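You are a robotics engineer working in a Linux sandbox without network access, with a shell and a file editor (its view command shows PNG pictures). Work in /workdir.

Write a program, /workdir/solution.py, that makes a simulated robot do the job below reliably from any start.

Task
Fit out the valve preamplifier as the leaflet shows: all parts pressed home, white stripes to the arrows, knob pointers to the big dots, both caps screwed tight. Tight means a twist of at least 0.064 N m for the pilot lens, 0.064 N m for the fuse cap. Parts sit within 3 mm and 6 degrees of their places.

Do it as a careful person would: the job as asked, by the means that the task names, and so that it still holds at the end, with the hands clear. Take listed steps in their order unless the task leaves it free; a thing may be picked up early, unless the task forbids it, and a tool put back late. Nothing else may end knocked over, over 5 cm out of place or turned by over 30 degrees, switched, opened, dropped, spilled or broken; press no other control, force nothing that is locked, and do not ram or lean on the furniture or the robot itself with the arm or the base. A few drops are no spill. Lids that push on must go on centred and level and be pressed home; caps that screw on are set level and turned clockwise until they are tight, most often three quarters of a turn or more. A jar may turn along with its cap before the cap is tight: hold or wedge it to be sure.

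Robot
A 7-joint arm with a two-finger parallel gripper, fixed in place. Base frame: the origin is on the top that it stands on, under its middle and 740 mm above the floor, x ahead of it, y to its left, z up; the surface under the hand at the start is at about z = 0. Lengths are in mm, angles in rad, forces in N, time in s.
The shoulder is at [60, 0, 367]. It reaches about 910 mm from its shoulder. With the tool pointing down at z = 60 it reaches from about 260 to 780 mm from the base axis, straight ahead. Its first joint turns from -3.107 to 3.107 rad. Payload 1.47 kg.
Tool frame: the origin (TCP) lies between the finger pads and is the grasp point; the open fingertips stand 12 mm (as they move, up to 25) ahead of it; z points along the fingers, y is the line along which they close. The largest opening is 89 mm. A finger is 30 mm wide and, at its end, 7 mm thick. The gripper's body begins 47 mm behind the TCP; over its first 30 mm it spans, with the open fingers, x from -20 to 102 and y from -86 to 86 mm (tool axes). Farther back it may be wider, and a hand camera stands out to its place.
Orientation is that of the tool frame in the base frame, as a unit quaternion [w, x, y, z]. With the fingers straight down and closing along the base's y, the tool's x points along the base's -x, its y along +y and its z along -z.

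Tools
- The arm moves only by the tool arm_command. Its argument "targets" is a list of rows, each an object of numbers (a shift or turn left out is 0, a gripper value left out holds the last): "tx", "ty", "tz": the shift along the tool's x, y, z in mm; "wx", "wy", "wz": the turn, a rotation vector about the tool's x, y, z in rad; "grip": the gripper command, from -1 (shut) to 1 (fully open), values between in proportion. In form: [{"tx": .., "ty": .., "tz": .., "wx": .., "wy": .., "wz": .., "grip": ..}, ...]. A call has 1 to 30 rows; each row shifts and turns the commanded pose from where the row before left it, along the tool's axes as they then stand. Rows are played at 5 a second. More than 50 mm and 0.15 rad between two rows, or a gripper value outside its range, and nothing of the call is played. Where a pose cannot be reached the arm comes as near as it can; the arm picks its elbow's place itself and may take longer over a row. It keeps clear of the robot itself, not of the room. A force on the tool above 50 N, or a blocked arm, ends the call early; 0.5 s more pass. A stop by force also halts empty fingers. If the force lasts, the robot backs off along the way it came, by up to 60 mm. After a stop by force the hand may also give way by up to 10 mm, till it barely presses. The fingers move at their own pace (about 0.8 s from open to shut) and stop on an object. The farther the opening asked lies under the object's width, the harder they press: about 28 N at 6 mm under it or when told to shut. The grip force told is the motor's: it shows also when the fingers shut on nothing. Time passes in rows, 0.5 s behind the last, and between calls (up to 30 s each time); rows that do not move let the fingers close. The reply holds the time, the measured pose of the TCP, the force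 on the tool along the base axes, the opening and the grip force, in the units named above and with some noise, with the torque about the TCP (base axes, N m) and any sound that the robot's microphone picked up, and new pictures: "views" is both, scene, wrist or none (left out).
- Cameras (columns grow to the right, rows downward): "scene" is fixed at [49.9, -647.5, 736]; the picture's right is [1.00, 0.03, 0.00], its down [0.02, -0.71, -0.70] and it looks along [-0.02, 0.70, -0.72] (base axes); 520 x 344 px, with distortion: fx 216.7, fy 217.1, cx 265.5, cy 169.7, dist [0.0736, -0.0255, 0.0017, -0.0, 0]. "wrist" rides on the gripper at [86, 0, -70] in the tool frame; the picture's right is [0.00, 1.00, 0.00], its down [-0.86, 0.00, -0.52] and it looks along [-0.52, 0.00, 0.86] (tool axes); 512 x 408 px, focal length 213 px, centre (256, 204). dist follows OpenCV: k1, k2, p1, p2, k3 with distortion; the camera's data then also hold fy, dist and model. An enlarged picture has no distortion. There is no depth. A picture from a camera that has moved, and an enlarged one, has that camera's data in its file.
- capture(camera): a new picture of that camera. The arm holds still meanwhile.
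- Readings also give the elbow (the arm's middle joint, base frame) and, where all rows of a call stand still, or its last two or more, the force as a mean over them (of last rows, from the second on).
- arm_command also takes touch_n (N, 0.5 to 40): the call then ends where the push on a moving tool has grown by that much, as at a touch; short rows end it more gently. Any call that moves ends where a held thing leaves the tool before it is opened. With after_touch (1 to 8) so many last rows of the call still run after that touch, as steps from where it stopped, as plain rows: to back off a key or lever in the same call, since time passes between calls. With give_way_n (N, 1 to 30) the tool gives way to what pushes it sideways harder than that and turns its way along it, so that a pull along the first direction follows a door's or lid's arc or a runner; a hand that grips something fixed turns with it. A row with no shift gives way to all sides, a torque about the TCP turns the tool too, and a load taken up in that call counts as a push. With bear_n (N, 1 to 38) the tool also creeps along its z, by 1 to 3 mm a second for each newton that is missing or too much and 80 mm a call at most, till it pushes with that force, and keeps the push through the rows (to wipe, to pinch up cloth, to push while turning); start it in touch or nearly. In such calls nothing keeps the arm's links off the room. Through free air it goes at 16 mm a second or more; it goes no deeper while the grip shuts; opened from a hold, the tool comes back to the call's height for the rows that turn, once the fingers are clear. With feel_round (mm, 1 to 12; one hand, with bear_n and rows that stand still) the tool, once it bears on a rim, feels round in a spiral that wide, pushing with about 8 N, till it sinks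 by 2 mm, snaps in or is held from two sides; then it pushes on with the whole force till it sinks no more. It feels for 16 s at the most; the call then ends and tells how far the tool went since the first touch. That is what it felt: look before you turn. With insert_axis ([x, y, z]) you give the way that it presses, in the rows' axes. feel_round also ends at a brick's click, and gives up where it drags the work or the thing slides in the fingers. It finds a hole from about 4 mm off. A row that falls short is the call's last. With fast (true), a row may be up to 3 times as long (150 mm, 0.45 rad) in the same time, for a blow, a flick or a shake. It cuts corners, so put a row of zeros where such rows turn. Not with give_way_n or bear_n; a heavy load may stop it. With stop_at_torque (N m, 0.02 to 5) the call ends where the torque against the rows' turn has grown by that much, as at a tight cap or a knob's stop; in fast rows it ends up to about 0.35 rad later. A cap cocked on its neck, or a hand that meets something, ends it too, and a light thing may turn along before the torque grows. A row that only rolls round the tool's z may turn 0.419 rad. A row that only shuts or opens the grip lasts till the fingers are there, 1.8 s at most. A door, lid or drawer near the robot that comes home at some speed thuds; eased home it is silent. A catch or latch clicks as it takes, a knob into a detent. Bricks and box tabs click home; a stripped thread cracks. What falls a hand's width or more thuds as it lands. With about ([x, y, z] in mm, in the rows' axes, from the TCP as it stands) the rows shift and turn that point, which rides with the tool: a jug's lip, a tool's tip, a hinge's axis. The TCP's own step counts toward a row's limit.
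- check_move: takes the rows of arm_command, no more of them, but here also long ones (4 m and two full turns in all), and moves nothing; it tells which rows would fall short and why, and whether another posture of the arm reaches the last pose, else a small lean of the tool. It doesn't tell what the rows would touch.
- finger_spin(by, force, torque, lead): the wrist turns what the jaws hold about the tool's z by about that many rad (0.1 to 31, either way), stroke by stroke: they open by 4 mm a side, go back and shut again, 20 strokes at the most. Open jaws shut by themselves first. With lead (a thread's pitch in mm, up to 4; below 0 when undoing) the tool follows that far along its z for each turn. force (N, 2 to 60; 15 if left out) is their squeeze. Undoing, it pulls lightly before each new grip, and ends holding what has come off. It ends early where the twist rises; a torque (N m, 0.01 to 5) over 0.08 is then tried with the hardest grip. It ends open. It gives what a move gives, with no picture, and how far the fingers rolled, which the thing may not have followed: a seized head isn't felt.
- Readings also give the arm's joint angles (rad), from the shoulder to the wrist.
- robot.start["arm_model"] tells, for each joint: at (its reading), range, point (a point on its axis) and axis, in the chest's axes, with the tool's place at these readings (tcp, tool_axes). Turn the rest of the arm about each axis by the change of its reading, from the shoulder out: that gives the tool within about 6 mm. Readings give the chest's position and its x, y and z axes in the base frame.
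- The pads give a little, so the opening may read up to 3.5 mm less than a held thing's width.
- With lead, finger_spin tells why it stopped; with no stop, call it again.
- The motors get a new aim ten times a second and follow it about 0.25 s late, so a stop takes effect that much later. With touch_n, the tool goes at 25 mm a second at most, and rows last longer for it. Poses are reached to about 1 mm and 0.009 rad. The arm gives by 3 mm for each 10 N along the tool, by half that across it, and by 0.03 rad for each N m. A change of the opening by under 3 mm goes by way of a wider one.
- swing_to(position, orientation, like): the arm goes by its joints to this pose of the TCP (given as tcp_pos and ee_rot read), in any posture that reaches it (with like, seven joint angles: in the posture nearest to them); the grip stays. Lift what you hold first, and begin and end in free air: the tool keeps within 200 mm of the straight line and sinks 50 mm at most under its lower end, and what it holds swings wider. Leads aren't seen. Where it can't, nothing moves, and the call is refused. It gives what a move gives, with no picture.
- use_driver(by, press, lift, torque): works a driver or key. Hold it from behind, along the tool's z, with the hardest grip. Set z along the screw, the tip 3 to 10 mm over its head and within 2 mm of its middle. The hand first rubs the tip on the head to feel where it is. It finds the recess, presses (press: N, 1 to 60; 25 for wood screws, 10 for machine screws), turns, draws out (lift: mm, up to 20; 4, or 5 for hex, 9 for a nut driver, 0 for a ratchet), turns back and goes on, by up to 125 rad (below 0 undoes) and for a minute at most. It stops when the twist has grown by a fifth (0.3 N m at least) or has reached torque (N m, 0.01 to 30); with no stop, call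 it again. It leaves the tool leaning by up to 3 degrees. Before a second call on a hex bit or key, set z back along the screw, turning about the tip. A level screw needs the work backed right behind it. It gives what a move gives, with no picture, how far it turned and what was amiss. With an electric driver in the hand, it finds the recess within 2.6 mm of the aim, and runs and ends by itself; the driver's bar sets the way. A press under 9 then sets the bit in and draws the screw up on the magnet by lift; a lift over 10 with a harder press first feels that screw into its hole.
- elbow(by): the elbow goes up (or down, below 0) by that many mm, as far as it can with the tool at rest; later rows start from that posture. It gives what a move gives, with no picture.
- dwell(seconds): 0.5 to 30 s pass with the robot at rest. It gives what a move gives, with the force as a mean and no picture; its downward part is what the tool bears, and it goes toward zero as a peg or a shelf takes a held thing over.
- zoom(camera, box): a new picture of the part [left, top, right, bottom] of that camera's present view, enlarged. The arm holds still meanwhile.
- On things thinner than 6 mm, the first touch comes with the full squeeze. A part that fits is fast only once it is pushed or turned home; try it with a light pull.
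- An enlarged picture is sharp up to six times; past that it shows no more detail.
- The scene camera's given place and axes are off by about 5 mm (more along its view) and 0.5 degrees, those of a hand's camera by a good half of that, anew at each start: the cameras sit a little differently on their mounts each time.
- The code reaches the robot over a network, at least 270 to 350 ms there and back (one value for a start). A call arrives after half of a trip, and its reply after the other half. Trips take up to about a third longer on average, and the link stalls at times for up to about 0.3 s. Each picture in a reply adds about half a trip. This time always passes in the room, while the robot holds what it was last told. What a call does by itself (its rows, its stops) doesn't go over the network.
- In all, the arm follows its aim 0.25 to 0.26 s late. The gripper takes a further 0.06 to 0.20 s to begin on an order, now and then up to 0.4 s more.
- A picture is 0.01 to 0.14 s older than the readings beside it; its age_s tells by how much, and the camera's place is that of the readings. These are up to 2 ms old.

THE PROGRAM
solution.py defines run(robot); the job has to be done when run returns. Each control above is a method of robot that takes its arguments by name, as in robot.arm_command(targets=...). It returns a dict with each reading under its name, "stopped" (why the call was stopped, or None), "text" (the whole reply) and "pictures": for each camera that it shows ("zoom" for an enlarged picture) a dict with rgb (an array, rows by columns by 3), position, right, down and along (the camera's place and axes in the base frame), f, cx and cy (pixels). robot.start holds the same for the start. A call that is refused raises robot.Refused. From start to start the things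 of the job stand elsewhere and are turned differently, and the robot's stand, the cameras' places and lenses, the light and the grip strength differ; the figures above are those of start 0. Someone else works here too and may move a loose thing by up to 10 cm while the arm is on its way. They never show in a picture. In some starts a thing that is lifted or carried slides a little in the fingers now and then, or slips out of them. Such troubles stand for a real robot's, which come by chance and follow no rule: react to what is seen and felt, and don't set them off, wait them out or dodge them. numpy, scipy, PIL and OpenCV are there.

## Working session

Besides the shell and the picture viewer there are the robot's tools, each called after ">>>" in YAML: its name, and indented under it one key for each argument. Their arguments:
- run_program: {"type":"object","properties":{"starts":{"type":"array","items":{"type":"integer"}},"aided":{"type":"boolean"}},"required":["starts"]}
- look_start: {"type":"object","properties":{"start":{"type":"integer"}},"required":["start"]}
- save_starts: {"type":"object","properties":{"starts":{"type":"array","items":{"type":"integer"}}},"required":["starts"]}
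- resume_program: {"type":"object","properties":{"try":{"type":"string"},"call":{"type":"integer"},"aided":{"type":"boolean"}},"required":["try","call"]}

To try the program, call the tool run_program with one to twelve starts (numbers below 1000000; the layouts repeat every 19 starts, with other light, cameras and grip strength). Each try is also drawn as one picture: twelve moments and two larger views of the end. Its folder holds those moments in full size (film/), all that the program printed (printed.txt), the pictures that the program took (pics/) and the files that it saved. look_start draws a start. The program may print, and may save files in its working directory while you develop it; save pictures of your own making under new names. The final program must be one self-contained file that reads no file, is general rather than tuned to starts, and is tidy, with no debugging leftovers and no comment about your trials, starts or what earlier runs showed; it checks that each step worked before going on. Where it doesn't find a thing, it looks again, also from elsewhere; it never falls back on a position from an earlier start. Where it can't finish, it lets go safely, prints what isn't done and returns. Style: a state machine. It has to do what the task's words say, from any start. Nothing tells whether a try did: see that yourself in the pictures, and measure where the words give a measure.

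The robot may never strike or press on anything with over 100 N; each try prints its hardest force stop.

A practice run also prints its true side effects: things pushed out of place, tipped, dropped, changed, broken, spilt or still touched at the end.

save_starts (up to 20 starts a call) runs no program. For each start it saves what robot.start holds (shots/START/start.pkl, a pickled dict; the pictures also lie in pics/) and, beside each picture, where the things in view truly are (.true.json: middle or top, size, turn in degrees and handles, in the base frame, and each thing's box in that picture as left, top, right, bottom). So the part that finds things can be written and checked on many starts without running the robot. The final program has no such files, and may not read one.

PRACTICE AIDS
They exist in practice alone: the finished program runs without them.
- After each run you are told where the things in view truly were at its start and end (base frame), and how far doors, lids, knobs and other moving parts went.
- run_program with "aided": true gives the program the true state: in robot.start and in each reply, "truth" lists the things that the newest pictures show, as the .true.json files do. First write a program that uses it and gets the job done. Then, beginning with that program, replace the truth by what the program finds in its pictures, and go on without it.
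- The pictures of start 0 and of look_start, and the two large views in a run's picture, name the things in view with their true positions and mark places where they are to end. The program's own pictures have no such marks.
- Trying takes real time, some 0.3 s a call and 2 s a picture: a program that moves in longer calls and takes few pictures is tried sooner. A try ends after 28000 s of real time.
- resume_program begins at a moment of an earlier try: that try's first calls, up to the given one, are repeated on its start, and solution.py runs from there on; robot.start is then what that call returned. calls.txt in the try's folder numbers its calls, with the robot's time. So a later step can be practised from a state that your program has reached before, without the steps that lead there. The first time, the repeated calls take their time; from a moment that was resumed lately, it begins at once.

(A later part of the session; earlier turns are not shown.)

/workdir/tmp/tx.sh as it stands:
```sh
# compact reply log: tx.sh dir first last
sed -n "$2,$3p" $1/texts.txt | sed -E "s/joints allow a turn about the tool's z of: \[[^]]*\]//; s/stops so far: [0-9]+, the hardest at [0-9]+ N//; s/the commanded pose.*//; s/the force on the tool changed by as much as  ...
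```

```bash
cd /workdir; sh tmp/tx.sh runs/031_start264 980 1003; echo; sh tmp/tx.sh runs/031_start249 828 842 330; echo; sh tmp/tx.sh runs/031_start253 955 962 300;  echo; sh tmp/tx.sh runs/031_start253 106 113 200
```

```text
980 arm_command 1597.4 [19.7, 281.9, 119.7] [0.3, 0.5, -0.6] 24.3 [1.48, -0.105, 0.255, 2.904, 0.068, 0.34, -0.885] | 
981 arm_command 1598.4 [21.0, 283.0, 118.4] [0.1, -0.2, -0.3] 24.3 [1.475, -0.096, 0.253, 2.901, 0.063, 0.337, -0.885] | 
982 arm_command 1599.4 [19.4, 283.4, 118.4] [-0.2, -0.5, -0.6] 24.3 [1.477, -0.096, 0.257, 2.901, 0.063, 0.337, -0.871] | 
983 arm_command 1600.5 [20.4, 283.0, 118.5] [0.4, -0.5, 0.4] 24.3 [1.475, -0.096, 0.255, 2.901, 0.063, 0.335, -0.874] | 
984 arm_command 1604.4 [21.3, 283.5, 100.4] [-1.2, -0.9, 0.5] 24.3 [1.45, -0.005, 0.257, 2.896, -0.007, 0.253, -0.838] | stopped in row 15: TOUCH; 
985 arm_command 1611.5 [20.3, 282.7, 94.4] [-0.2, -1.1, 2.1] 24.1 [1.435, 0.024, 0.269, 2.896, -0.019, 0.229, -0.805] | the tool went since the first touch: [-0.1, -0.7, -4.6] stopped in row 3: it sank and bears again, or is held 
986 finger_spin 1619.2 [22.8, 282.6, 94.0] [-0.1, 0.0, 0.1] 37.5 [1.459, 0.024, 0.236, 2.899, -0.01, 0.22, 1.18] | fingers rolled: 2.007 strokes: 2
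987 arm_command 1621.0 [22.6, 283.0, 93.7] [0.8, -0.1, -0.3] 37.5 [1.319, 0.03, 0.372, 2.896, -0.023, 0.222, -0.813] | 
988 arm_command 1622.1 [20.5, 282.1, 93.8] [0.5, -0.2, -0.5] 37.5 [1.328, 0.03, 0.368, 2.896, -0.065, 0.225, -0.764] | 
989 finger_spin 1630.2 [22.5, 282.2, 93.1] [-0.6, 0.2, 0.6] 37.5 [1.377, 0.03, 0.312, 2.899, -0.051, 0.216, 1.215] | fingers rolled: 2.007 strokes: 2
990 arm_command 1632.2 [21.7, 281.9, 93.8] [-0.1, 0.3, -0.2] 37.5 [1.237, 0.03, 0.45, 2.897, -0.079, 0.223, -0.764] | 
991 arm_command 1633.3 [21.8, 281.9, 93.8] [-0.4, -0.6, 0.0] 37.5 [1.234, 0.028, 0.456, 2.899, -0.04, 0.22, -0.796] | 
992 finger_spin 1641.6 [21.6, 281.9, 93.6] [-0.3, -0.1, 0.8] 37.6 [1.286, 0.03, 0.407, 2.899, -0.03, 0.22, 1.203] | fingers rolled: 2.007 strokes: 2
993 arm_command 1643.7 [21.0, 283.0, 94.4] [-0.3, 0.1, -0.4] 37.6 [1.155, 0.031, 0.534, 2.89, -0.044, 0.232, -0.796] | 
994 finger_spin 1651.7 [22.9, 283.1, 94.5] [0.6, -0.5, -0.9] 37.6 [1.22, 0.028, 0.468, 2.896, -0.037, 0.227, 1.196] | fingers rolled: 2.007 strokes: 2
995 arm_command 1653.8 [22.9, 283.3, 94.1] [-0.2, 0.1, -0.3] 37.6 [1.08, 0.035, 0.597, 2.89, -0.066, 0.23, -0.785] | 
996 arm_command 1654.8 [21.3, 283.2, 93.9] [-0.6, -0.3, 1.3] 37.6 [1.084, 0.035, 0.599, 2.89, -0.068, 0.23, -0.777] | 
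997 finger_spin 1662.9 [22.3, 282.2, 94.4] [-0.7, -0.1, -0.8] 37.6 [1.162, 0.026, 0.525, 2.899, -0.04, 0.223, 1.201] | fingers rolled: 2.007 strokes: 2
998 arm_command 1665.1 [21.3, 281.3, 94.6] [-0.1, 0.0, 0.5] 37.6 [1.042, 0.026, 0.646, 2.899, -0.045, 0.227, -0.798] | 
999 arm_command 1666.1 [21.5, 282.0, 94.3] [-0.9, -0.2, -0.7] 37.6 [1.042, 0.03, 0.642, 2.896, -0.054, 0.229, -0.789] | 
1000 finger_spin 1674.2 [26.0, 274.1, 98.8] [0.0, -0.1, 0.2] 37.2 [1.101, -0.028, 0.613, 2.93, 0.068, 0.234, 1.124] | fingers rolled: 2.007 strokes: 2
1001 arm_command 1675.4 [26.0, 274.0, 98.8] [-0.7, 0.0, -0.5] 32.0 [1.1, -0.028, 0.613, 2.93, 0.068, 0.234, 1.124] | 
1002 arm_command 1677.0 [25.5, 274.5, 128.5] [0.1, 0.2, 0.4] 32.0 [1.124, -0.206, 0.661, 2.927, 0.33, 0.398, 0.944] | 
1003 arm_command 1678.0 [25.7, 274.7, 138.7] [0.3, 0.8, -0.5] 32.0 [1.145, -0.26, 0.642, 2.92, 0.358, 0.456, 0.925] | 

828 arm_command 1277.5 [204.5, 217.5, 120.8] [-0.5, -0.5, -0.1] 6.0 [0.777, -0.112, 0.101, 2.876, 0.515, 0.541, 0.721] | 
829 arm_command 1278.5 [205.4, 217.4, 121.8] [-0.3, -0.2, -0.5] 6.0 [0.775, -0.12, 0.105, 2.88, 0.506, 0.536, 0.73] | 
830 arm_command 1279.6 [205.6, 218.6, 120.8] [-0.5, 0.1, -0.5] 6.0 [0.775, -0.108, 0.101, 2.871, 0.515, 0.541, 0.721] | 
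831 arm_command 1280.6 [204.3, 217.5, 120.5] [-0.2, -0.3, 0.4] 6.0 [0.777, -0.113, 0.103, 2.878, 0.515, 0.541, 0.719] | 
832 arm_command 1281.6 [205.5, 217.2, 120.8] [-0.3, 0.0, -0.5] 6.0 [0.778, -0.117, 0.101, 2.885, 0.525, 0.527, 0.709] | 
833 arm_command 1283.5 [205.3, 218.4, 115.9] [0.1, -1.0, -0.1] 6.0 [0.784, -0.093, 0.105, 2.882, 0.546, 0.506, 0.702] | stopped in row 5: TOUCH; 
834 arm_command 1286.1 [205.7, 218.4, 100.2] [-0.3, -1.6, -1.0] 6.0 [0.792, -0.014, 0.108, 2.869, 0.607, 0.447, 0.644] | stopped in row 3: the force on the tool passed its limit at 50 N (the readings are from after the stop); 
835 arm_command 1288.0 [205.7, 218.4, 100.1] [-0.7, -0.1, -0.3] 12.9 [0.792, -0.014, 0.108, 2.869, 0.607, 0.447, 0.644] | 
836 arm_command 1289.4 [204.7, 218.1, 130.1] [-0.8, 0.2, 0.3] 12.9 [0.766, -0.161, 0.108, 2.885, 0.501, 0.569, 0.744] | 
837 arm_command 1290.4 [205.0, 218.5, 130.2] [-0.6, -0.5, 0.1] 12.9 [0.766, -0.159, 0.108, 2.883, 0.501, 0.571, 0.744] | 
838 arm_command 1293.1 [200.5, 219.1, 139.9] [-0.9, -0.5, 0.0] 0.0 [0.606, -0.311, 0.485, 2.974, 0.33, 0.471, 1.7] | 
839 arm_command 1294.4 [202.8, 218.2, 130.9] [0.8, 0.1, 0.0] 0.0 [0.583, -0.262, 0.503, 2.978, 0.305, 0.412, 1.712] | 
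840 arm_command 1295.5 [201.4, 218.4, 124.6] [0.1, -0.3, 0.2] 0.0 [0.588, -0.227, 0.496, 2.983, 0.321, 0.374, 1.696] | 
841 arm_command 1298.8 [202.0, 219.6, 110.4] [0.6, -0.1, 0.9] 0.0 [0.541, -0.143, 0.534, 2.983, 0.25, 0.286, 1.754] | stopped in row 13: TOUCH; 
842 arm_command 1300.3 [200.4, 215.9, 159.5] [0.3, 0.2, 0.1] 0.0 [0.618, -0.422, 0.469, 2.972, 0.344, 0.581, 1.682] | 

956 arm_command 1525.3 [328.4, 236.6, 128.3] [0.6, 0.9, -0.2] 6.2 [0.834, 0.103, -0.195, 2.592, 0.538, 0.562, 0.908] | 
957 arm_command 1526.4 [330.0, 237.7, 122.8] [-0.1, -0.2, 0.2] 6.2 [0.831, 0.129, -0.192, 2.576, 0.55, 0.562, 0.895] | 
958 arm_command 1527.5 [330.1, 237.5, 121.7] [0.5, 0.9, 0.4] 6.2 [0.831, 0.133, -0.19, 2.576, 0.553, 0.559, 0.892] | 
959 arm_command 1528.6 [329.4, 236.6, 121.6] [-0.2, -0.1, 0.3] 6.2 [0.833, 0.127, -0.19, 2.585, 0.546, 0.55, 0.894] | 
960 arm_command 1530.8 [329.7, 237.2, 116.5] [-0.3, 0.5, -0.2] 6.2 [0.831, 0.148, -0.183, 2.58, 0.567, 0.538, 0.876] | stopped in row 6: TOUCH; 
961 arm_command 1533.1 [329.8, 237.2, 100.2] [0.2, 0.0, 0.3] 6.2 [0.819, 0.206, -0.161, 2.571, 0.628, 0.499, 0.82] | stopped in row 3: the force on the tool passed its limit at 50 N (the readings are from after the stop); 
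962 arm_command 1534.9 [329.8, 237.1, 100.0] [0.2, 0.3, -0.2] 12.9 [0.819, 0.206, -0.161, 2.571, 0.63, 0.497, 0.82] | 

106 arm_command 197.7 [194.6, 175.9, 104.4] [-1.0, 0.7, 0.2] 0.1 [1.07, -0.077, -0.264, 2.901, 0.262, 0.585, 0.641] | 
107 arm_command 198.7 [195.1, 175.2, 103.6] [0.3, 0.5, -0.4] 0.1 [1.068, -0.073, -0.264, 2.901, 0.264, 0.581, 0.635] | 
108 arm_command 200.6 [186.1, 173.3, 78.6] [-0.5, 0.3, 0.1] 0.1 [1.101, 0.04, -0.23, 2.911, 0.415, 0.473, 0.531] | 
109 arm_command 202.0 [182.8, 172.5, 65.0] [-0.3, 0.6, 1.2] 0.1 [1.103, 0.112, -0.195, 2.902, 0.525, 0.421, 0.454] | 
110 arm_command 204.1 [181.3, 179.4, 65.2] [4.8, -25.7, 5.4] 0.1 [1.117, 0.124, -0.19, 2.88, 0.506, 0.44, 0.511] | 
111 arm_command 206.0 [179.2, 185.9, 64.2] [1.4, -2.2, 2.5] 0.1 [1.112, 0.136, -0.168, 2.866, 0.536, 0.442, 0.492] | stopped in row 4: the force on the tool passed its limit at 50 N (the readings are 
112 arm_command 207.0 [179.0, 185.6, 65.1] [0.2, 0.6, -0.7] 0.1 [1.11, 0.131, -0.168, 2.869, 0.532, 0.443, 0.492] | 
113 arm_command 208.1 [178.9, 180.2, 64.9] [-0.5, -0.6, 0.1] 0.1 [1.105, 0.122, -0.173, 2.883, 0.531, 0.44, 0.482] | 
```

```bash
cd /workdir; cat src/45_workplace.py src/55_pushes.py
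```

```text
# ----------------------------------------------------------------- workplace

@dataclass(eq=False)
class Seat:
    """A place for a part. Its foot first meets something at the height rim, and ends at the height home.

    The fingers let go of it one of so many mm short of that; if they cannot follow it home, they press it from above.
    """
    name: str
    kind: str
    place: tuple
    rim: float
    home: float
    facing: float = None
    screwed: bool = False
    shorts: tuple = (0.0,)

    @property
    def snaps(self):
        return not self.screwed and not self.shorts[0]

    def part(self, chassis):
        """Its part as it is to sit, on a chassis with this pose."""
        return Part(self.kind, chassis @ upright((*self.place, self.home), self.facing or 0.0))

    def lack_of_room(self, chassis):
        """By how many mm it is too near the robot: for its part, for the fingers round that, or for a hand that turns a cap."""
        foot, shape = chassis.out((*self.place, self.home)), SHAPES[self.kind]
        need = 60 if self.screwed else shape.radius + (27 if self.home + shape.height < 110 else 5)
        return max(need - BASE_PLATE.distance(foot), (NEAREST_FLIPPED - stretch(foot)) * self.screwed, 0.0)


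TO_ARROW, TO_BIG_DOT = -np.pi / 2, np.pi / 2


def socket(name, kind, index):
    return Seat(name, kind, SOCKETS[index], SOCKET_TOP, 56.0, TO_ARROW)


STEPS = [
    [socket("left power valve", "power valve", 0), socket("right power valve", "power valve", 1), socket("rectifier", "rectifier", 2)],
    [socket(f"{side} pre valve", "pre valve", 4 + k) for k, side in enumerate(("left", "middle", "right"))],
    [Seat(f"{side} shield", "shield", SOCKETS[4 + k], 133.0, 54.3) for k, side in enumerate(("left", "middle", "right"))],
    [socket("input transformer", "input transformer", 3), socket("output transformer", "output transformer", 7)],
    [Seat(f"{name} knob", f"{colour} knob", place, 70.0, 56.2, TO_BIG_DOT)
     for name, colour, place in zip(("gain", "bass", "treble", "level"), ("black", "red", "red", "black"), SHAFTS)],
    [Seat("bulb", "bulb", LAMP, 69.0, 54.5, shorts=(0.0, 10.0)), Seat("fuse", "fuse", FUSE_HOLDER, 75.0, 54.0, shorts=(8.0,))],
    [Seat("pilot lens", "lens", LAMP, 82.0, 62.3, screwed=True), Seat("fuse cap", "fuse cap", FUSE_HOLDER, 86.0, 69.9, screwed=True)],
]
SEATS = [seat for step in STEPS for seat in step]
RACK_DEPTH = RACK_TOP - 13.5


class Workplace:
    """What is known of the bench and of the things on it."""

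    def __init__(self):
        self.chassis = self.rack = self.stand = self.leaflet = self.chart = self.bare = self.bench = None
        self.guesses, self.fitted, self.in_hand, self.chassis_home = [], [], None, None

    def open_seats(self):
        return [seat for seat in SEATS if seat not in self.fitted]

    def fitted_part(self, seat):
        return seat.part(self.chassis.pose)

    def fitted_solids(self, chassis):
        return [seat.part(chassis).solid for seat in self.fitted]

    def lack_of_room(self, chassis):
        return max(seat.lack_of_room(chassis) for seat in self.open_seats())

    def missing(self, kind):
        return sum(seat.kind == kind and seat not in self.fitted for seat in SEATS) - (kind == self.in_hand)

    def loose(self):
        """The likeliest guesses that agree with one another and with the number of parts."""
        chosen = []
        for part in sorted(self.guesses, key=lambda part: (part.sure, part.merit), reverse=True):
            if sum(other.kind == part.kind for other in chosen) < self.missing(part.kind) and \
                    not any(map(part.clashes, chosen)):
                chosen.append(part)
        return chosen

    def forget(self, part):
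        """Drops a guess and its rivals."""
        self.guesses = [other for other in self.guesses if not other.clashes(part)]

    def note(self, part):
        """Puts a part that was seen from close by, or put down, in the place of its rivals."""
        self.forget(part)
        self.guesses.append(part)

    def unfitted(self, guesses):
        return [guess for guess in guesses if not any(guess.clashes(self.fitted_part(seat)) for seat in self.fitted)]

    def furniture(self):
        fixtures = [solid for fixture in (self.chassis, self.rack, self.stand) if fixture for solid in fixture.solids]
        return ROBOT_SOLIDS + fixtures + (leaflet_solids(self.leaflet) if self.leaflet else [])

    def on_bench(self, points, margin):
        return self.chart.at(ndimage.distance_transform_edt(self.bench) * self.chart.cell, points) > margin

    def solids(self, without=()):
        if not self.chassis:
            return ROBOT_SOLIDS
        return self.furniture() + self.fitted_solids(self.chassis.pose) + [part.solid for part in self.loose() if part not in without]

    def screens(self, part):
        """What may stand between the camera and a part."""
        return [solid for solid in self.solids([part]) if solid.distance(part.middle) > 0.0]

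    def take_stock(self, pictures):
        """Finds the furniture round the chassis, and the bare bench."""
        chart, screens = Chart(self.chassis.pose.p, 720, 4.0), self.chassis.solids[:2]
        self.chart, self.bare = chart, chart.mean(pictures, lambda picture: 1 - strangeness(picture.tints()), 0)
        self.bench = ndimage.binary_closing(ndimage.binary_opening(self.bare > 0.6, iterations=2), np.ones((3, 3)), 30)
        from_chassis = screens[0].distance(chart.points)
        self.rack = find_block(RACK_MARKS, pictures, chart, from_chassis > 50, screens)
        from_rack = self.rack.solids[0].distance(chart.points) if self.rack else np.inf
        self.stand = find_block(STAND_MARKS, pictures, chart, (from_chassis > 10) & (from_rack > 10), screens)
        self.leaflet = find_leaflet(pictures, chart, self.bare, (from_chassis > 40) & (from_rack > 20))

    def block_for(self, kind):
        return self.rack if SHAPES[kind].has_pins else self.stand if kind == "fuse" else None

    def holes(self, kind):
        """Where the foot of such a part is when it stands in one of the blocks."""
        block = self.block_for(kind)
        places = [(*place, RACK_DEPTH) for place in RACK_HOLES] if block is self.rack else STAND_HOLES
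        return block.pose.out(places) if block else np.zeros((0, 3))

    def search(self, pictures, kinds, middle, radius, fallen=False, count=5):
        """Guesses for these kinds of part within a circle. One that has fallen may rest anywhere, any way up."""
        chart, screens = Chart(middle, radius + 60, 3.0), [solid for solid in self.furniture() if solid.bound > 50]
        pictures = [picture.reduced(middle, 1.3) if radius < 100 else picture for picture in pictures]
        clues = {picture: Clues(picture, screens) for picture in pictures}
        filled = lru_cache(None)(lambda z: chart.mean(pictures, lambda picture: clues[picture].foreign(), z))
        ground = Relief(self.furniture(), middle, radius + 60, 3.0, (0,))
        places = chart.points[norm((chart.points - middle)[..., :2]) < radius]
        places = places[(ground.height(places) < (115 if fallen else 21)) & (stretch(places) < 900)]
        places = places[(self.chart.at(self.bench, places) > 0.5) | (ground.height(places) > 0)]
        found, lots = [], np.array_split(places, len(places) // 6000 + 1)
        for kind in kinds:
            holes = self.holes(kind)
            holes = holes[norm((holes - middle)[:, :2]) < radius]
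            found += best_guesses(kind, SHAPES[kind], [(holes, np.tile(Z, (len(holes), 1)))], clues.values(), count)
            for axes in [[Z]] * (kind != "fuse") + [[-Z]] * (fallen and not SHAPES[kind].sink) + [level(SIDES)] * (fallen or SHAPES[kind].has_pins):
                shape = shape_of(kind, axes[0])
                rests = (resting(shape, lot, np.array(axes), ground, lambda points, z: chart.at(filled(z), points)) for lot in lots)
                found += best_guesses(kind, shape, rests, clues.values(), count)
        return self.unfitted(found)


def resting(shape, places, ways, ground, filled):
    """Feet and axes of a part that rests at these places, its axis these ways, where the pictures show something."""
    axes, middles = np.repeat(ways, len(places), 0), np.tile(places, (len(ways), 1))
    floors = np.max([ground.height(middles + end * shape.height * axes) for end in (-0.25, 0, 0.25)], 0)
    rise = shape.radius if abs(ways[0, 2]) < 0.5 else shape.height / 2
    feet, raised = middles + np.outer(floors + rise, Z) - axes * shape.height / 2, floors > RACK_TOP
    for start, end, paint in shape.paints:
        if paint not in MIRRORS:
            along = (start[1] + end[1]) / 2
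            kept = raised | (filled(feet + axes * along, 10 * round((rise + ways[0, 2] * (along - shape.height / 2)) / 10)) > 0.4)
            feet, axes, raised = feet[kept], axes[kept], raised[kept]
    return feet, axes


# ------------------------------------------------------------ choosing a push

PUSH_LEANS = np.array([0 * Z] + [slant * level(side) for slant in (0.3, 0.6, 0.8) for side in np.arange(8) * np.pi / 4])
CHASSIS_LEEWAY, CHASSIS_GYRATION = (42.0, 22 * DEG), 130.0


@dataclass
class Push:
    """A push with the shut fingers: the tool's pose before they touch, its shift from there, and where the thing is to end."""
    start: Pose
    shift: np.ndarray
    outcome: Pose
    cost: float


def push_at(body, others, point, way, length, heights, outcome, cost):
    """The best ways to push a body, on the line through this point of it, with the fingertips at one of these heights."""
    hand, side = hand_points(SHUT), bearing(point)
    leans, quarters, heights = map(np.array, zip(*product(PUSH_LEANS, range(4), heights)))
    R = wrist_axes(side, heading_of(way) - side + quarters * np.pi / 2, leans)
    p = point * vec(1, 1, 0) + np.outer(heights, Z) - 150 * way - fingertip(SHUT) * R[..., 2]
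    gaps = body.entry(p[:, None] + hand @ R.transpose(0, 2, 1), way)
    by_the_tips = np.isfinite(gaps.min(1)) & (hand[gaps.argmin(1), 2] > 0)
    p = p + np.outer(np.where(by_the_tips, gaps.min(1) - 5, 0), way)
    shift, relief = way * (length + 5), Relief(others, point, 380, 1.0, MARGINS, 1.5)
    costs = np.where(by_the_tips, cost + 0.02 * heights + 0.3 * norm(leans) + 0.2 * (quarters % 2 == 0), np.inf)
    for stop in (p - 40 * R[..., 2], p, p + shift / 2, p + shift):
        costs += 0.3 * (strain(stop, R) + crampedness(relief.clearance(hand, stop, R)))
    return [Push(Pose(p[k], R[k]), shift, outcome, costs[k]) for k in cheapest(costs, 3)]


def slides_freely(place, skin, start, outcome, others):
    """Whether a thing with these points on it stays on the bench and gets no nearer to anything that it nearly touches."""
    rooms = np.array([[solid.distance(start.blend(outcome, share).out(skin)).min() for solid in others] for share in np.linspace(0, 1, 4)])
    return place.on_bench(outcome.p, 40) and np.all(rooms > np.minimum(rooms[0] - 0.5, 4))


def part_pushes(place, part):
    """Pushes that bring a part to where it can be taken, the best first."""
    others, top, found = place.solids([part]), 2 * part.middle[2], []
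    heights = [height for height in (6, 13, 21, 29) if height < (max(0.3 * top, 7) if part.stands else top - 4)]
    ways = level(SIDES[::4] if part.stands else heading_of(part.axis) + np.arange(4) * np.pi / 2)
    for way, length in product(ways, (18, 35, 60)):
        outcome = part.pose.shifted(way * length)
        if heights and slides_freely(place, part.shape.skin(), part.pose, outcome, others):
            pushes = push_at(part.solid, others, part.middle, way, length, heights, outcome, length / 200)
            then = Planner(place, replace(part, pose=outcome), others).take_cost if pushes else np.inf
            found += [replace(push, cost=push.cost + then) for push in pushes if then < np.inf]
    return sorted(found, key=lambda push: push.cost)


def chassis_pushes(place):
    """Pushes that bring the open seats farther from the robot and leave the chassis near its place, the best first."""
    def fault(pose):
        used = np.divide(place.chassis_home.gap(pose), CHASSIS_LEEWAY)
        return place.lack_of_room(pose) + 8 * np.sum(used ** 2) if used.max() < 1 else np.inf

    pose, body, found = place.chassis.pose, place.chassis.solids[0], []
    others = [solid for solid in place.solids() if norm(solid.pose.p - body.pose.p) > 0]
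    beside = [solid for solid in others if solid is not BASE_PLATE and body.distance(solid.pose.p * vec(1, 1, 0) + Z) > 0]
    for mark, length in product(rectangle(165, 100, 0, 25.0), (8, 15, 24, 36)):
        point, way = pose.out(mark[:3]), pose.R @ np.cross(Z, mark[3:])
        lever = np.cross(point - pose.p, way)[2]
        outcome = pose.nudged(length / (1 + (lever / CHASSIS_GYRATION) ** 2) * np.r_[way, Z * lever / CHASSIS_GYRATION ** 2])
        gain = fault(pose) - fault(outcome)
        if gain > 0.5 and slides_freely(place, rectangle(165, 100, 10)[:, :3], pose, outcome, beside):
            found += push_at(body, others, point, way, length, (25, 42), outcome, 0.1 * length - 0.3 * gain)
    return sorted(found, key=lambda push: push.cost)


def press_pose(place, part):
    """The tool's best pose with the shut fingers on top of a part in its seat."""
    p = np.tile(part.pose.out(Z * (part.shape.height + fingertip(SHUT))), (len(SIDES), 1))
    R, relief = wrist_axes(bearing(p[0]), SIDES, 0 * Z), Relief(place.solids(), p[0], 380, 1.0, MARGINS, 1.5)
    costs = strain_with_flip(p, R) + crampedness(relief.clearance(hand_points(SHUT), p + 2 * Z, R))
    return next((Pose(p[k], R[k]) for k in cheapest(costs, 1)), None)
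```

```bash
cd /workdir; for s in 247 249 253 254 256 258 259 262 263 264; do echo -n "$s: "; grep -o "seated.*" runs/031_start$s/debug.txt | head -1; done | head -2; echo; awk '/== gain knob/,/== bulb/' runs/031_start258/debug.txt | sed -E 's/straighten \[[^]]*\] -> \[[^]]*\]//; s/ +/ /g' | grep -v "identify\|^ *$" | cut -c1-190; echo; awk '/== gain knob/,/== bass/' runs/031_start253/debug.txt | sed -E 's/straighten \[[^]]*\] -> \[[^]]*\]//; s/ +/ /g' | grep -v "identify\|^ *$" | cut -c1-190
```

```text
247: seated: share 0.80 [-0.1 -0.   0.3] mark 0.0 0.00 
249: seated: share 0.68 [-0.  -0.  -0.9] mark 0.0 0.00 

== gain knob t 904
 study black knob [403.9 227.7 10.3] [ 0. -0. 1.] mark 0.67 views 2 
 plan 1.4 seat slant 15 gap 7.0 w 22
 still there: share 0.66 moved [ 0. -0.3 0. ] mark 0.1 0.66
 take miss [-0.2 -0.7 -0.9] width 21.5 force [-0.4 0.6 0.1] 28.2
 fixture 0.91 [-0.4 0.2 0. ] in hand: 0.85/0.85 [0. 0. 0.] share 0.61 moved [-0.1 0. -0. ] 0.0 mark 0.0 0.00 
 trim [ 0.1 -0.4] [-0.1 -0.3] [-0.1 -0.3] [-0.1 -0.3] [-0.1 -0.3] put [-0.5 0.1 -0.2] [-1. 0.9 0.2] True
 seated: share 0.90 [-0.2 -0.1 -0.5] mark 0.3 0.77 
== bass knob t 954
 study red knob [314.8 89. 10.2] [0. 0. 1.] mark 0.52 views 2 
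 plan 1.5 [ 32. 502. 0.] slant 15 gap 7.0 w 22
 still there: share 0.64 moved [-0.4 -0. -0. ] mark 3.5 0.77
 take miss [0.4 0.2 0.3] width 21.9 force [-1.4 0.5 -0.1] 27.9
 in hand: 0.82/0.82 [0. 0. 0.] share 0.67 moved [-0.2 0. -0.1] 0.2 mark 0.0 0.00 
 trim [0.2 0.1] [0.2 0.1] [0.2 0.1] [0.2 0.1] [0.2 0.1] put [-0.7 1.5 0.3] [ 0.3 -0.1 -0.7] False
== bass knob t 997
 study red knob [ 31. 503.1 10.3] [-0. 0. 1.] mark 0.87 views 2 
 plan 0.3 seat slant 0 gap 7.0 w 22
 still there: share 0.59 moved [-0. -0.3 0. ] mark 1.7 0.77
 take miss [-0.2 0.2 -0.5] width 21.7 force [ 0.4 -0.8 1.1] 28.3
 fixture 0.91 [-0.1 -0.1 -0. ] in hand: 0.70/0.70 [0. 0. 0.] share 0.65 moved [ 0.1 -0. 0.1] 0.0 mark 0.0 0.00 
 trim [ 0.7 -0.1] [0.2 0.3] [0.4 0.5] [ 0.3 -0.2] [ 0.3 -0.2] put [-0.5 0. 0.2] [-0.2 -0.6 0.2] True
 seated: share 0.94 [ 0. -0. 0.5] mark 11.4 0.76 
 seated: share 0.96 [-0.1 -0. 0.6] mark 11.3 0.77 
 seated: share 0.82 [-0.3 -0.2 0.2] mark 11.2 0.78 
the bass knob does not sit right
 study red knob [205.3 325.5 66.4] [-0. 0. 1.] mark 0.61 views 2 
 plan 0.5 seat slant 0 gap 7.0 w 22
 still there: share 0.72 moved [-0.1 -0.2 -0. ] mark 3.8 0.77
 take miss [ 0.1 -0.3 0.4] width 21.2 force [ 1. 1.3 -1. ] 27.6
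 fixture 0.89 [-0.2 0.3 -0. ] in hand: 0.76/0.69 [3. 0. 0.] share 0.29 moved [ 0.2 -0. 0.1] 0.0 mark 0.0 0.00 
 trim [-0.2 0.3] [-0.2 0.3] [-0.2 0.3] [-0.2 0.3] [-0.2 0.3] put [-0.1 0.3 3.3] [-1. -0.7 -0.8] True
 seated: share 0.89 [ 0. -0.1 0.4] mark 1.4 0.73 
== treble knob t 1092
 study red knob [436.1 300.6 10.3] [-0. -0. 1.] mark 0.79 views 2 
 plan 0.5 seat slant 0 gap 7.0 w 22
 still there: share 0.72 moved [-0. 0.2 -0. ] mark 0.5 0.77
 take miss [-0.2 0.3 -0.1] width 21.5 force [-0.3 0.3 -0.5] 27.6
 fixture 0.92 [-0.1 -0.2 -0. ] in hand: 0.74/0.74 [ 1. 2. -0.05] share 0.73 moved [-0.2 -0. -0.3] 0.1 mark 0.0 0.00 
 trim [0.1 0. ] [0.1 0. ] [0.1 0. ] [0.1 0. ] [0.1 0. ] put [-0.3 0.1 0.1] [ 0.5 1.8 -4.6] True
 seated: share 0.88 [-0. -0.1 0.4] mark 0.5 0.77 
== level knob t 1134
 study black knob [ 455.3 -127.3 10.2] [-0. 0. 1.] mark 0.87 views 2 
 plan 0.2 seat slant 0 gap 7.0 w 22
 still there: share 0.70 moved [-0.4 0.3 0. ] mark 3.0 0.47
 take miss [-0.1 0.4 -0.5] width 21.7 force [ 0.1 -0.1 -0.3] 28.1
 fixture 0.86 [-0.1 0.1 -0. ] in hand: 0.70/0.70 [ 0. 1. -0.05] share 0.54 moved [-0.1 -0. -0.2] 0.0 mark 0.0 0.00 
 trim [ 0.3 -0.6] [-0.4 0.1] [-0.1 0.3] [-0.1 0.3] [-0.1 0.3] put [-0. -0. 0.2] [-0.1 0.2 0.1] False felt [ 0.2 0.2 -0.3] [-1. -0.5 2.6] False stopped in row 3: the force on the tool changed
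 pressed [-0.1 0.4 -0.5] [-0.9 0.5 1. ]
 seated: share 0.88 [-0. -0.1 0.2] mark 6.6 0.77 
 seated: share 0.87 [-0.2 -0.1 0. ] mark 7.5 0.86 
 seated: share 0.80 [-0.3 -0. -0.1] mark 5.7 0.90 
the level knob does not sit right
 study black knob [204.6 217.3 66.3] [-0. -0. 1.] mark 0.79 views 2 
 plan 0.6 seat slant 0 gap 7.0 w 22
 still there: share 0.74 moved [-0.6 0.2 -0. ] mark 2.0 0.77
 take miss [ 0.4 -0.2 -0.8] width 21.5 force [-0.1 0.3 1.2] 27.6
 fixture 0.88 [-0.2 0.1 -0. ] in hand: 0.82/0.82 [ 0. 1. -0.05] share 0.65 moved [-0.1 -0. -0.1] 0.0 mark 0.0 0.00 
 trim [0.3 0.1] [0.3 0.1] [0.3 0.1] [0.3 0.1] [0.3 0.1] put [ 0. 0.1 -0. ] [-0.3 0. 0.2] True
 seated: share 0.88 [0. 0. 0.3] mark 0.9 0.77 
== bulb t 1243

== gain knob t 1241
 study black knob [480.2 -64.8 10.2] [-0. 0. 1.] mark 0.86 views 2 
 plan 0.2 seat slant 0 gap 7.0 w 22
 still there: share 0.59 moved [ 0. -0.4 0. ] mark 1.7 0.77
 take miss [-0.5 0.2 -0.2] width 21.9 force [0.3 0.4 0.5] 28.5
 fixture 0.97 [-0.2 0.1 -0. ] in hand: 0.63/0.63 [-1. 1. 0.] share 0.46 moved [-0.3 -0. -0.2] 0.1 mark 0.0 0.00 
 trim [0.4 0.4] [-0.2 -0.3] [-0.2 -0.3] [-0.2 -0.3] [-0.2 -0.3] put [0.3 0.3 0.1] [ 1.2 -0.4 1.1] True
 seated: share 0.89 [0. 0.1 0.2] mark 2.1 0.76 
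== bass knob t 1295
```

```bash
cd /workdir; cat src/65_eye.py src/35_finding.py
```

```text
# ------------------------------------------------------------ finding things out

SWEEPS = ([(420, 90, 10, np.linspace(-115, 95, 11)), (330, 270, 0, np.linspace(115, -95, 8))],
          [(420, 270, 10, np.linspace(-95, 115, 11)), (330, 90, 0, np.linspace(95, -115, 8))])
WHOLE_VIEW = (0, 0, 512, 408)
LEAST_MERIT, CLEAR_MARK, CLEAR_MARK_LYING = 0.07, 0.3, 0.5
SLIDES = np.array(list(product(range(-6, 15), range(-4, 5), np.arange(-15, 16, 3) * DEG)))


def of_the_bench(pictures):
    return [picture for picture in pictures if strangeness(picture.tints()[::8, ::8]).mean() < 0.95]


def credit(part):
    """A guess's merit against that which close pictures usually give such a part: little for glass, much for solid things."""
    return part.merit / {"power valve": 0.32, "rectifier": 0.4, "pre valve": 0.38, "fuse": 0.26, "bulb": 0.33}.get(part.kind, 0.48)


def is_real(part, share):
    """Whether enough of its edges were met; the few of a small part are often met by chance."""
    return share > (0.44 if part.shape.radius < 4 else 0.36) and credit(part) * share > (0.2 if part.shape.has_pins else 0.25)


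def with_mark(part, pictures, screens, most=np.pi):
    """The part, turned by so much at most to where these pictures show its mark, and how clearly they do."""
    angle, clearness = find_mark(part, pictures, screens) if part.shape.mark else (0.0, 1.0)
    return (part.turned(angle), clearness) if clearness > 0.2 and abs(angle) <= most else (part, 0.0)


class Eye:
    """Answers questions about the workplace from pictures."""

    def __init__(self, pilot):
        self.pilot, self.place, self.arm = pilot, pilot.place, pilot.arm
        self.close_pictures = []

    def views(self, point, count, radius, distance, slants, screens=(), earlier=(), side=0 * Z):
        """Pictures of a place from several sides."""
        pictures = list(earlier)
        for _ in range(count):
            picture = self.pilot.view(point, radius, distance, slants, apart_from(pictures, point, side), screens)
            pictures += [picture] * (picture is not None)
        return pictures

    def survey(self):
        """Finds the chassis, the furniture and the parts, and how the camera sits; tells whether the chassis is there."""
        place, pictures = self.place, []
        for rounds in SWEEPS:
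            pictures += self.pilot.sweep(rounds)
            chassis = Fixture(CHASSIS_MARKS, chassis_solids, Pose())
            chassis = chassis.spotted(pictures, Chart(SHOULDER + X * 100, 800, 5.0), np.arange(0, 360, 4) * DEG)
            if calibrate(chassis, pictures):
                break
        else:
            return False
        place.chassis, place.chassis_home = chassis, chassis.pose
        measure_bench_tint(pictures, chassis.pose)
        pictures = of_the_bench(pictures)
        place.take_stock(pictures)
        place.guesses = place.search(pictures, list(SHAPES), chassis.pose.p, 650)
        middle, close = chassis.pose.out(Z * 60), []
        for distance in (330, 200, 260, 200, 330, 220):
            close = self.views(middle, 1, 120 + distance / 4, distance, (0.35, 0.7), earlier=close)
        calibrate(chassis, close + pictures)
        print("survey", place.chassis.pose.p.round(1), "%.1f" % (heading_of(place.chassis.pose.R[:, 0]) / DEG), len(place.loose()), self.pilot.lens.error.round(3))  # DEBUG
        LOG.append(("world", world_of(place), self.pilot.lens))  # DEBUG
        return True

    def identify(self, guess, pictures, screens):
        """The part that close pictures show at the place of a guess; None if they show none."""
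        kinds, clues = list(filter(self.place.missing, SHAPES)), [Clues(picture.reduced(guess.middle, 1.3), []) for picture in pictures]
        starts = [replace(guess, pose=guess.pose.shifted(guess.axis * slide)) for slide in ([0] if guess.stands else [-10, 0, 10])]
        found = self.place.search(pictures, kinds, guess.middle, 22, guess.fallen, 1) + [polish(start, clues, (3, 3, 1.5, 0.75)) for start in starts]
        fits = [refine(part, pictures, screens) for part in sorted(found, key=credit)[:-6:-1] if credit(part) > 0.3]
        print(" identify", guess.kind, guess.middle.round(), "%.2f:" % guess.merit, [(part.kind, "%.2f" % part.merit, "%.2f" % share) for part, share in fits])  # DEBUG
        return max((fit for fit in fits if is_real(*fit)), key=lambda fit: credit(fit[0]) * fit[1], default=[None])[0]

    def study(self, guess):
        """What really is at the place of a guess, seen from close by, with its mark if that shows; None if nothing is."""
        screens, radius = self.place.screens(guess), 45 + 0.4 * guess.shape.height
        slants = (0.6, 0.85) if guess.shape.has_pins and guess.stands else (0.45, 0.7)
        pictures = self.views(guess.middle, 2, radius, 230, slants, screens)
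        part = self.identify(guess, pictures, screens) if pictures else None
        if part is None:
            LOG.append(("nothing", guess, pictures, TRUTH[0]))  # DEBUG
            return None
        for more in (0, 1, 1, 1):
            pictures = self.views(part.middle, more, radius, 230, slants, screens, pictures)
            part, clearness = with_mark(refine(part, pictures, screens)[0], pictures, screens)
            if clearness > (CLEAR_MARK if part.stands else CLEAR_MARK_LYING):
                break
        self.close_pictures = pictures
        print(" study", part.kind, part.middle.round(1), part.axis.round(2), "mark %.2f views %d" % (clearness, len(pictures)), off_truth(part))  # DEBUG
        return replace(part, marked=bool(clearness > (0 if part.stands else CLEAR_MARK_LYING)), sure=True, fallen=guess.fallen, moves=guess.moves)

    def seek(self, kind, point, radius):
        """Looks round a place for a part that has been moved or has fallen."""
        point, block = vec(point[0], point[1], 20), self.place.block_for(kind)
        if block and block.solids[0].distance(point) < 30:
            self.find_again(block)
        pictures = self.views(point, 3, radius + 40, 330, (0.25, 0.5), self.place.furniture())
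        self.add_guesses(pictures, kind, point, radius)

    def seek_everywhere(self, kind, rounds):
        self.pilot.travel(sweep_pose(*rounds[0][:3], rounds[0][3][0]), FULL_OPENING)
        self.add_guesses(of_the_bench(self.pilot.sweep(rounds)), kind, self.place.chassis.pose.p, 700)

    def add_guesses(self, pictures, kind, point, radius):
        known = [part for part in self.place.loose() if part.sure]
        found = self.place.search(pictures, [kind], point, radius, fallen=True) if pictures else []
        print(" seek", kind, point.round(), radius, [(part.middle.round().tolist(), round(float(part.merit), 2)) for part in sorted(found, key=lambda part: -part.merit)[:4]])  # DEBUG
        self.place.guesses += [replace(part, fallen=True) for part in found if part.merit > LEAST_MERIT and not any(map(part.clashes, known))]

    def still_there(self, part):
        """The part as a last picture from above it shows it; None if it is not as it was."""
        picture, screens = self.pilot.picture_of(part.middle, 25 + 0.5 * part.shape.height), self.place.screens(part)
        alone, share = refine(part, [picture], screens)
        turned, clearness = with_mark(alone, [picture], screens)
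        LOG.append(("hover", part, self.close_pictures + [picture], TRUTH[0]))  # DEBUG
        print(" still there: share %.2f moved" % share, (alone.middle - part.middle).round(1), "mark %.1f %.2f" % (turned.pose.gap(alone.pose)[1] / DEG, clearness))  # DEBUG
        if share < 0.3 or norm(alone.middle - part.middle) > 3.5 or (part.marked and clearness > 0.45 and turned.pose.gap(alone.pose)[1] > 15 * DEG):
            return None
        pictures = self.close_pictures + [picture]
        return with_mark(refine(part, pictures, screens, (1, 0.5))[0], pictures, screens, 10 * DEG)[0]

    def stayed(self, fixture, load):
        """Whether a picture from where the hand is shows a fixture at its known place."""
        picture, below = self.pilot.picture(WHOLE_VIEW), fixture.pose.into(self.arm.pose.p)
        pose, share = settle(fixture.marks, fixture.pose, [picture], (3, 1.5, 0.8), [load] + self.place.solids())
        print(" fixture %.2f" % share, (pose.out(below) - self.arm.pose.p).round(1), end="")  # DEBUG
        return share > 0.6 and norm(pose.out(below) - self.arm.pose.p) < 1.3

    def find_again(self, fixture):
        """Measures a fixture's place anew; tells whether it was found."""
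        middle = fixture.pose.out(Z * fixture.marks[0, 2])
        pictures = self.views(middle, 3, fixture.solids[0].bound + 70, 330, (0.2, 0.45))
        for widely in (False, True):
            seen = fixture.spotted(pictures, Chart(middle, 350, 4.0), np.arange(-60, 61, 3) * DEG) if widely else copy(fixture)
            screens = self.place.fitted_solids(seen.pose) if fixture is self.place.chassis else [part.solid for part in self.place.loose()]
            if seen.refit(pictures, (9, 6, 4, 3, 1.5, 0.8), screens):
                print(" found again", widely, (seen.pose.p - fixture.pose.p).round(1), "%.1f" % (seen.pose.gap(fixture.pose)[1] / DEG))  # DEBUG
                fixture.pose = seen.pose
                return True
        print(" not found again")  # DEBUG
        return False

    def hand_picture(self, part):
        tool = self.arm.pose
        picture = self.pilot.picture_of(tool.out(part.middle), 20 + 0.55 * part.shape.height)
        picture.told = tool.inverse() @ picture.told
        LOG.append(("hand", part, picture, tool, TRUTH[0]))  # DEBUG
        return picture

    def in_hand(self, part):
        """How a part really sits between the fingers, from how it is thought to; both in the tool's frame."""
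        picture, down = self.hand_picture(part), unit(-self.arm.pose.R[2] * vec(1, 0, 1))
        pivot, turns = part.pose.p + part.axis * dot(part.axis, 10 * Z - part.pose.p), turn(np.outer(SLIDES[:, 2], Y))
        feet = pivot + turns @ (part.pose.p - pivot) + SLIDES[:, :2] @ [down, np.cross(down, Y)]
        scores = agreements(part.shape, feet, turns @ part.axis, [Clues(picture.reduced(part.middle, 2.0), [])], 72)[0][:, 0]
        scores = scores * np.exp(-0.15 * norm(SLIDES / vec(14, 4, 0.1)))
        best, slack = scores.argmax(), vec(0.7, 0.1, 0.7, 0.002, 0.015, 0.002)
        pose, share = fit(part.shape.edges, part.pose, [picture], slack, (2, 1, 0.6))
        print(" in hand: %.2f/%.2f" % (scores[best], scores[norm(SLIDES / vec(1, 1, 0.05)) < 1.5].max()), SLIDES[best].round(2), "share %.2f" % share, end="")  # DEBUG
        gain = scores[best] / (scores[norm(SLIDES / vec(1, 1, 0.05)) < 1.5].max() + 0.001)
        if gain > 1.2:
            slid, its_share = fit(part.shape.edges, Pose(feet[best], turns[best] @ part.pose.R), [picture], 2 * slack, (2, 1, 0.6))
            print(" SLID? %.2f" % its_share, end="")  # DEBUG
            pose = slid if its_share > share * max(1.55 / gain, 1.0) else pose
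        seen = replace(part, pose=pose)
        turned, clearness = with_mark(seen, [picture], [], 25 * DEG) if part.shape.has_pins else (seen, 0.0)
        print(" moved", (pose.p - part.pose.p).round(1), "%.1f" % (pose.gap(part.pose)[1] / DEG), "mark %.1f %.2f" % (turned.pose.gap(pose)[1] / DEG, clearness), off_truth(replace(part, pose=self.arm.pose @ (turned if clearness > CLEAR_MARK else seen).pose)))  # DEBUG
        return turned if clearness > CLEAR_MARK else seen

    def inspect(self, seat):
        """The part in a seat, seen from more sides if the first picture leaves doubt; None if it does not show."""
        part = self.place.fitted_part(seat)
        radius, screens = 25 + 0.5 * part.shape.height, self.place.screens(part)
        slants, side = ((0.6, 0.85), part.pose.R[:, 0]) if part.shape.has_pins else ((0.35, 0.6), 0 * Z)
        pictures = [self.pilot.picture_of(part.middle, radius)]
        for more, reaches in ((0, (2, 1)), (1, (2, 1)), (1, (8, 5, 3, 1.5, 0.8))):
            pictures = self.views(part.middle, more, radius, 230, slants, screens, pictures, side)
            pose, share = fit(part.shape.edges, part.pose, pictures, vec(0.7, 0.7, 6, 0.002, 0.002, 0), reaches, screens)
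            seen, clearness = with_mark(replace(part, pose=pose), pictures, screens)
            shift, twist = part.pose.gap(seen.pose)
            print(" seated: share %.2f" % share, (pose.p - part.pose.p).round(1), "mark %.1f %.2f" % (twist / DEG, clearness), off_truth(part))  # DEBUG
            if share > 0.45 and clearness > CLEAR_MARK and shift < (4.5 if seat.screwed else 2) and twist < 3 * DEG:
                break
        LOG.append(("seated", part, pictures, TRUTH[0]))  # DEBUG
        return replace(seen, marked=bool(clearness > CLEAR_MARK)) if share > 0.35 else None


# ------------------------------------------------------------- finding parts

TINT_LOW, TINT_STEP, TINT_COUNT = vec(-1.2, -1.5, -2.8), vec(0.025, 0.025, 0.2), (140, 110, 22)


@lru_cache(None)
def paint_table():
    """For each tint: how like each paint it is, and last, how like the bench or the blocks."""
    tints = np.float32(TINT_LOW + TINT_STEP * np.indices(TINT_COUNT).reshape(3, -1, 1).transpose(1, 2, 0))
    strange = strangeness(tints)
    layers = [likeness(tints, paint) * (1 if paint in MIRRORS else strange) for paint in PAINTS]
    return np.array([(127 * layer[:, 0]).astype(np.int8) for layer in layers + [np.maximum(1 - strange, likeness(tints, "wood"))]])


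class Clues:
    """A picture's edges and tints, in a form against which many guesses are scored quickly."""

    def __init__(self, picture, screens):
        self.picture = picture
        columns, rows = np.meshgrid(*(np.linspace(0, size - 1, int(size) // 3) for size in picture.size))
        depths = first_entry(picture.camera.p, np.stack([columns, rows, 1 + 0 * rows], -1) @ np.linalg.inv(picture.matrix).T, screens)
        depths = cv2.resize(np.minimum(depths + 4, 9999).astype(np.int16), picture.size.astype(int), interpolation=cv2.INTER_NEAREST)
        free, steps = picture.free(), np.round((picture.tints() - TINT_LOW) / TINT_STEP).astype(np.int32)
        self.tints = np.ravel_multi_index(cv2.split(steps), TINT_COUNT, "clip").astype(np.int32).ravel()
        self.cosine, self.sine = ((127 * layer).astype(np.int8).ravel() for layer in cv2.split(picture.edges(1.7)))
        self.depths = (depths * free).astype(np.int16).ravel()

    def foreign(self):
        """Near 1 where the picture shows neither the bench nor a block."""
        return 1 - paint_table()[-1][self.tints].reshape(self.picture.rgb.shape[:2]) / np.float32(127)

    def tally(self, shape, feet, axes, count, totals):
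        """Adds for each guess how well its edges, its halo and each of its paints agree, and how much of each shows."""
        picture, camera, middles = self.picture, self.picture.camera, feet + axes * shape.height / 2
        chosen = np.flatnonzero(picture.inside(picture.project(middles), -10))
        if not len(chosen):
            return
        sights = camera.p - middles[chosen]
        views = 100 * np.round(angle_between(sights, axes[chosen]) / 0.12) + np.round(np.log(norm(sights)) / 0.5)
        lens = np.array([[1, 0, 0.5], [0, 1, 0.5], [0, 0, 1]]) @ picture.matrix
        across = unit(np.cross(axes[chosen], sights))
        frames = np.float32(np.stack([np.cross(across, axes[chosen]), across, axes[chosen], feet[chosen] - camera.p]) @ lens.T)
        width, height = picture.size.astype(np.int32)
        for view in np.unique(views):
            stencil, shown = shape.stencil(0.12 * (view // 100), np.exp(0.5 * (view % 100)), count)
            layers = np.repeat([-1] + [list(PAINTS).index(shape.paints[k][2]) for k in shown], count // 6)
            starts = np.r_[0, count + np.arange(len(shown) + 1) * (count // 6)]
            sizes, group = np.diff(starts, append=count + len(layers)), np.flatnonzero(views == view)
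            for some in np.array_split(group, len(group) // 1500 + 1):
                u, v, depth = frames[:, some].T @ stencil
                u, v = u / depth, v / depth
                du, dv = u[:, :count] - u[:, count:2 * count], v[:, :count] - v[:, count:2 * count]
                index = np.clip(v[:, count:], 0, height - 1).astype(np.int32) * width + np.clip(u[:, count:], 0, width - 1).astype(np.int32)
                rim, seen = index[:, :count], np.float32(depth[:, count:] < self.depths[index])
                agree = (self.cosine[rim] * (dv * dv - du * du) - self.sine[rim] * (2 * du * dv)) / (du * du + dv * dv + 1e-9)
                values = np.c_[agree, paint_table()[layers, self.tints[index[:, count:]]]] * seen / 127
                sums = np.add.reduceat(np.stack([values, seen], 1), starts, 2) / sizes
                totals[np.ix_(chosen[some], (0, 1), [0, 1] + [k + 2 for k in shown])] += sums * sums[:, 1:, :1]


def agreements(shape, feet, axes, clues, count=36):
    totals = np.zeros((len(feet), 2, 2 + len(shape.paints)), np.float32)
    for one in clues:
        one.tally(shape, feet, axes, count, totals)
    return np.maximum(totals[:, 0], 0) / (totals[:, 1] + 1e-3), totals[:, 1] / (totals[:, 1] + 0.25)


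def merits(shape, feet, axes, clues, count=36):
    """How well the pictures bear out these guesses, from 0 to 1."""
    values, seen = agreements(shape, feet, axes, clues, count)
    paints = np.exp((np.sum(seen[:, 2:] * np.log(values[:, 2:] + 0.03), 1) - 0.2) / (seen[:, 2:].sum(1) + 0.1))
    return seen[:, 0] * values[:, 0] * (0.6 + 0.4 * values[:, 1]) * paints ** 0.5


@dataclass(eq=False)
class Part:
    """A part; where it has a stripe or a pointer and that was seen, its x axis points to it."""
    kind: str
    pose: Pose
    merit: float = 0.0
    marked: bool = False
    sure: bool = False
    fallen: bool = False
    moves: int = 0

    @property
    def shape(self):
        return shape_of(self.kind, self.axis)

    @property
    def axis(self):
        return self.pose.R[:, 2]

    @property
    def middle(self):
        return self.pose.out(Z * self.shape.height / 2)

    @property
    def stands(self):
        return self.axis[2] > 0.99

    @property
    def freedoms(self):
        """Whether its height and slope, and whether its heading are in doubt. A thin part is taken to lie flat."""
        leans = abs(self.axis[2]) < 0.999
        return leans and not (self.shape.sink and abs(self.axis[2]) < 0.02), leans

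    @property
    def sink(self):
        return 0.0 if self.stands else self.shape.sink

    @property
    def solid(self):
        return Cylinder(self.shape.radius, 0, self.shape.height, self.pose)

    def enters(self, other):
        spine = self.pose.out(np.outer(np.linspace(*self.shape.outline[[0, -1], 1] + vec(3, -3), 9), Z))
        return np.sort(other.solid.distance(spine))[1] < 0.3 * self.shape.radius

    def clashes(self, other):
        return norm(self.pose.p - other.pose.p) < 220 and (self.enters(other) or other.enters(self))

    def turned(self, angle):
        return replace(self, pose=self.pose @ upright(0 * Z, angle))


def polish(part, clues, steps):
    """Moves a guess uphill."""
    shape, middle, axis = part.shape, part.middle, part.axis
    rises, sways = ([-1.0, 0, 1] if free else [0.0] for free in part.freedoms)
    moves = np.array(list(product([-1.0, 0, 1], [-1.0, 0, 1], rises, rises, sways)))
    for step in steps:
        axes = unit(axis + moves[:, 3:] @ axes_from(axis, Z)[:, :2].T * 2 * step / shape.height)
        middles = middle + step * moves[:, :3]
        scores = merits(shape, middles - axes * shape.height / 2, axes, clues, 72)
        middle, axis = middles[scores.argmax()], axes[scores.argmax()]
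    return Part(part.kind, Pose(middle - axis * shape.height / 2, axes_from(axis, X)), scores.max())


def best_guesses(kind, shape, lots, clues, count):
    """The best of many lots of feet and axes, each at a place of its own."""
    hopeful = []
    for feet, axes in lots:
        scores = merits(shape, feet, axes, clues)
        hopeful.append([column[scores > 0.03] for column in (feet, axes, scores)])
    feet, axes, scores = map(np.concatenate, zip(*hopeful))
    middles, found = feet + axes * shape.height / 2, []
    while len(found) < count and scores.any():
        best = scores.argmax()
        found.append(polish(Part(kind, Pose(feet[best], axes_from(axes[best], X))), clues, (1.5, 1.5, 0.75)))
        scores[(norm(middles - middles[best]) < 0.8 * shape.radius + 6) & (axes @ axes[best] > 0.5)] = 0
    return found


def refine(part, pictures, screens, reaches=(2.5, 1.5, 0.8, 0.5)):
    """Fits a part to close pictures; gives it anew, and the share of its edges that were met."""
    rises, sways = part.freedoms
    slack = vec(4, 4, 3, 0.1, 0.1, 0.1) if rises else vec(4, 4, 0.3, 0.003, 0.003, 0.1 * sways)
    pose, share = fit(part.shape.edges, part.pose, pictures, slack, reaches, screens)
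    return replace(part, pose=pose), share


def mark_evidence(part, picture, screens, angles):
    """For each angle round a part: how much a picture shows a white line there, and how well it could."""
    part = replace(part, pose=fit(part.shape.edges, part.pose, [picture], vec(1, 1, 1, 0.002, 0.002, 0), (1, 0.6, 0.4), screens)[0])
    start, end, width = part.shape.mark
    radius, height = np.linspace(start, end, 12).T
    ways = level(angles[:, None, None] + np.outer(width / radius, (-0.85, -0.25, 0, 0.25, 0.85)))
    points = part.pose.out(radius[:, None, None] * ways + height[:, None, None] * Z)
    across, up = unit(np.subtract(end, start))
    normals, eye = (up * level(angles) - across * Z) @ part.pose.R.T, picture.camera.p
    pixels = picture.project(points)
    white = pick(picture.tones(max(0.1 * width * picture.scale(part.middle), 0.5)).min(-1), pixels)
    shown = (pick(picture.free(), pixels).min(-1) > 0.99) & ~hidden(points[:, :, 2], eye, screens)
    contrast = np.where(shown, white[..., 1:4].min(-1) - np.maximum(white[..., 0], white[..., 4]), np.nan)
    contrast = np.take_along_axis(np.sort(contrast, 1), (0.3 * shown.sum(1)).astype(int)[:, None], 1)[:, 0]
    facing = np.sum(normals * unit(eye - points[:, 6, 2]), -1)
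    dazzled = np.clip((5.55 - np.median(white[..., [0, 4]], (1, 2))) / 0.4, 0.1, 1)
    return np.nan_to_num(contrast), np.clip((facing - 0.2) / 0.4, 0, 1) * (shown.mean(1) > 0.6) * dazzled


def find_mark(part, pictures, screens):
    """The angle round a part's axis of its stripe or pointer, and how clearly that shows."""
    angles = np.arange(360) * DEG
    contrasts, weights = np.array([mark_evidence(part, picture, screens, angles) for picture in pictures]).transpose(1, 0, 2)
    score = np.sum(weights * np.sqrt(np.clip(contrasts, 0, 1)), 0) / (weights.sum(0) + 0.3)
    score = ndimage.uniform_filter1d(score, 3, mode="wrap")
    near = (score.argmax() + np.arange(-12, 13)) % 360
    return np.angle(np.sum(np.maximum(score[near] - 0.4 * score.max(), 0) * np.exp(1j * angles[near]))), score.max()
```

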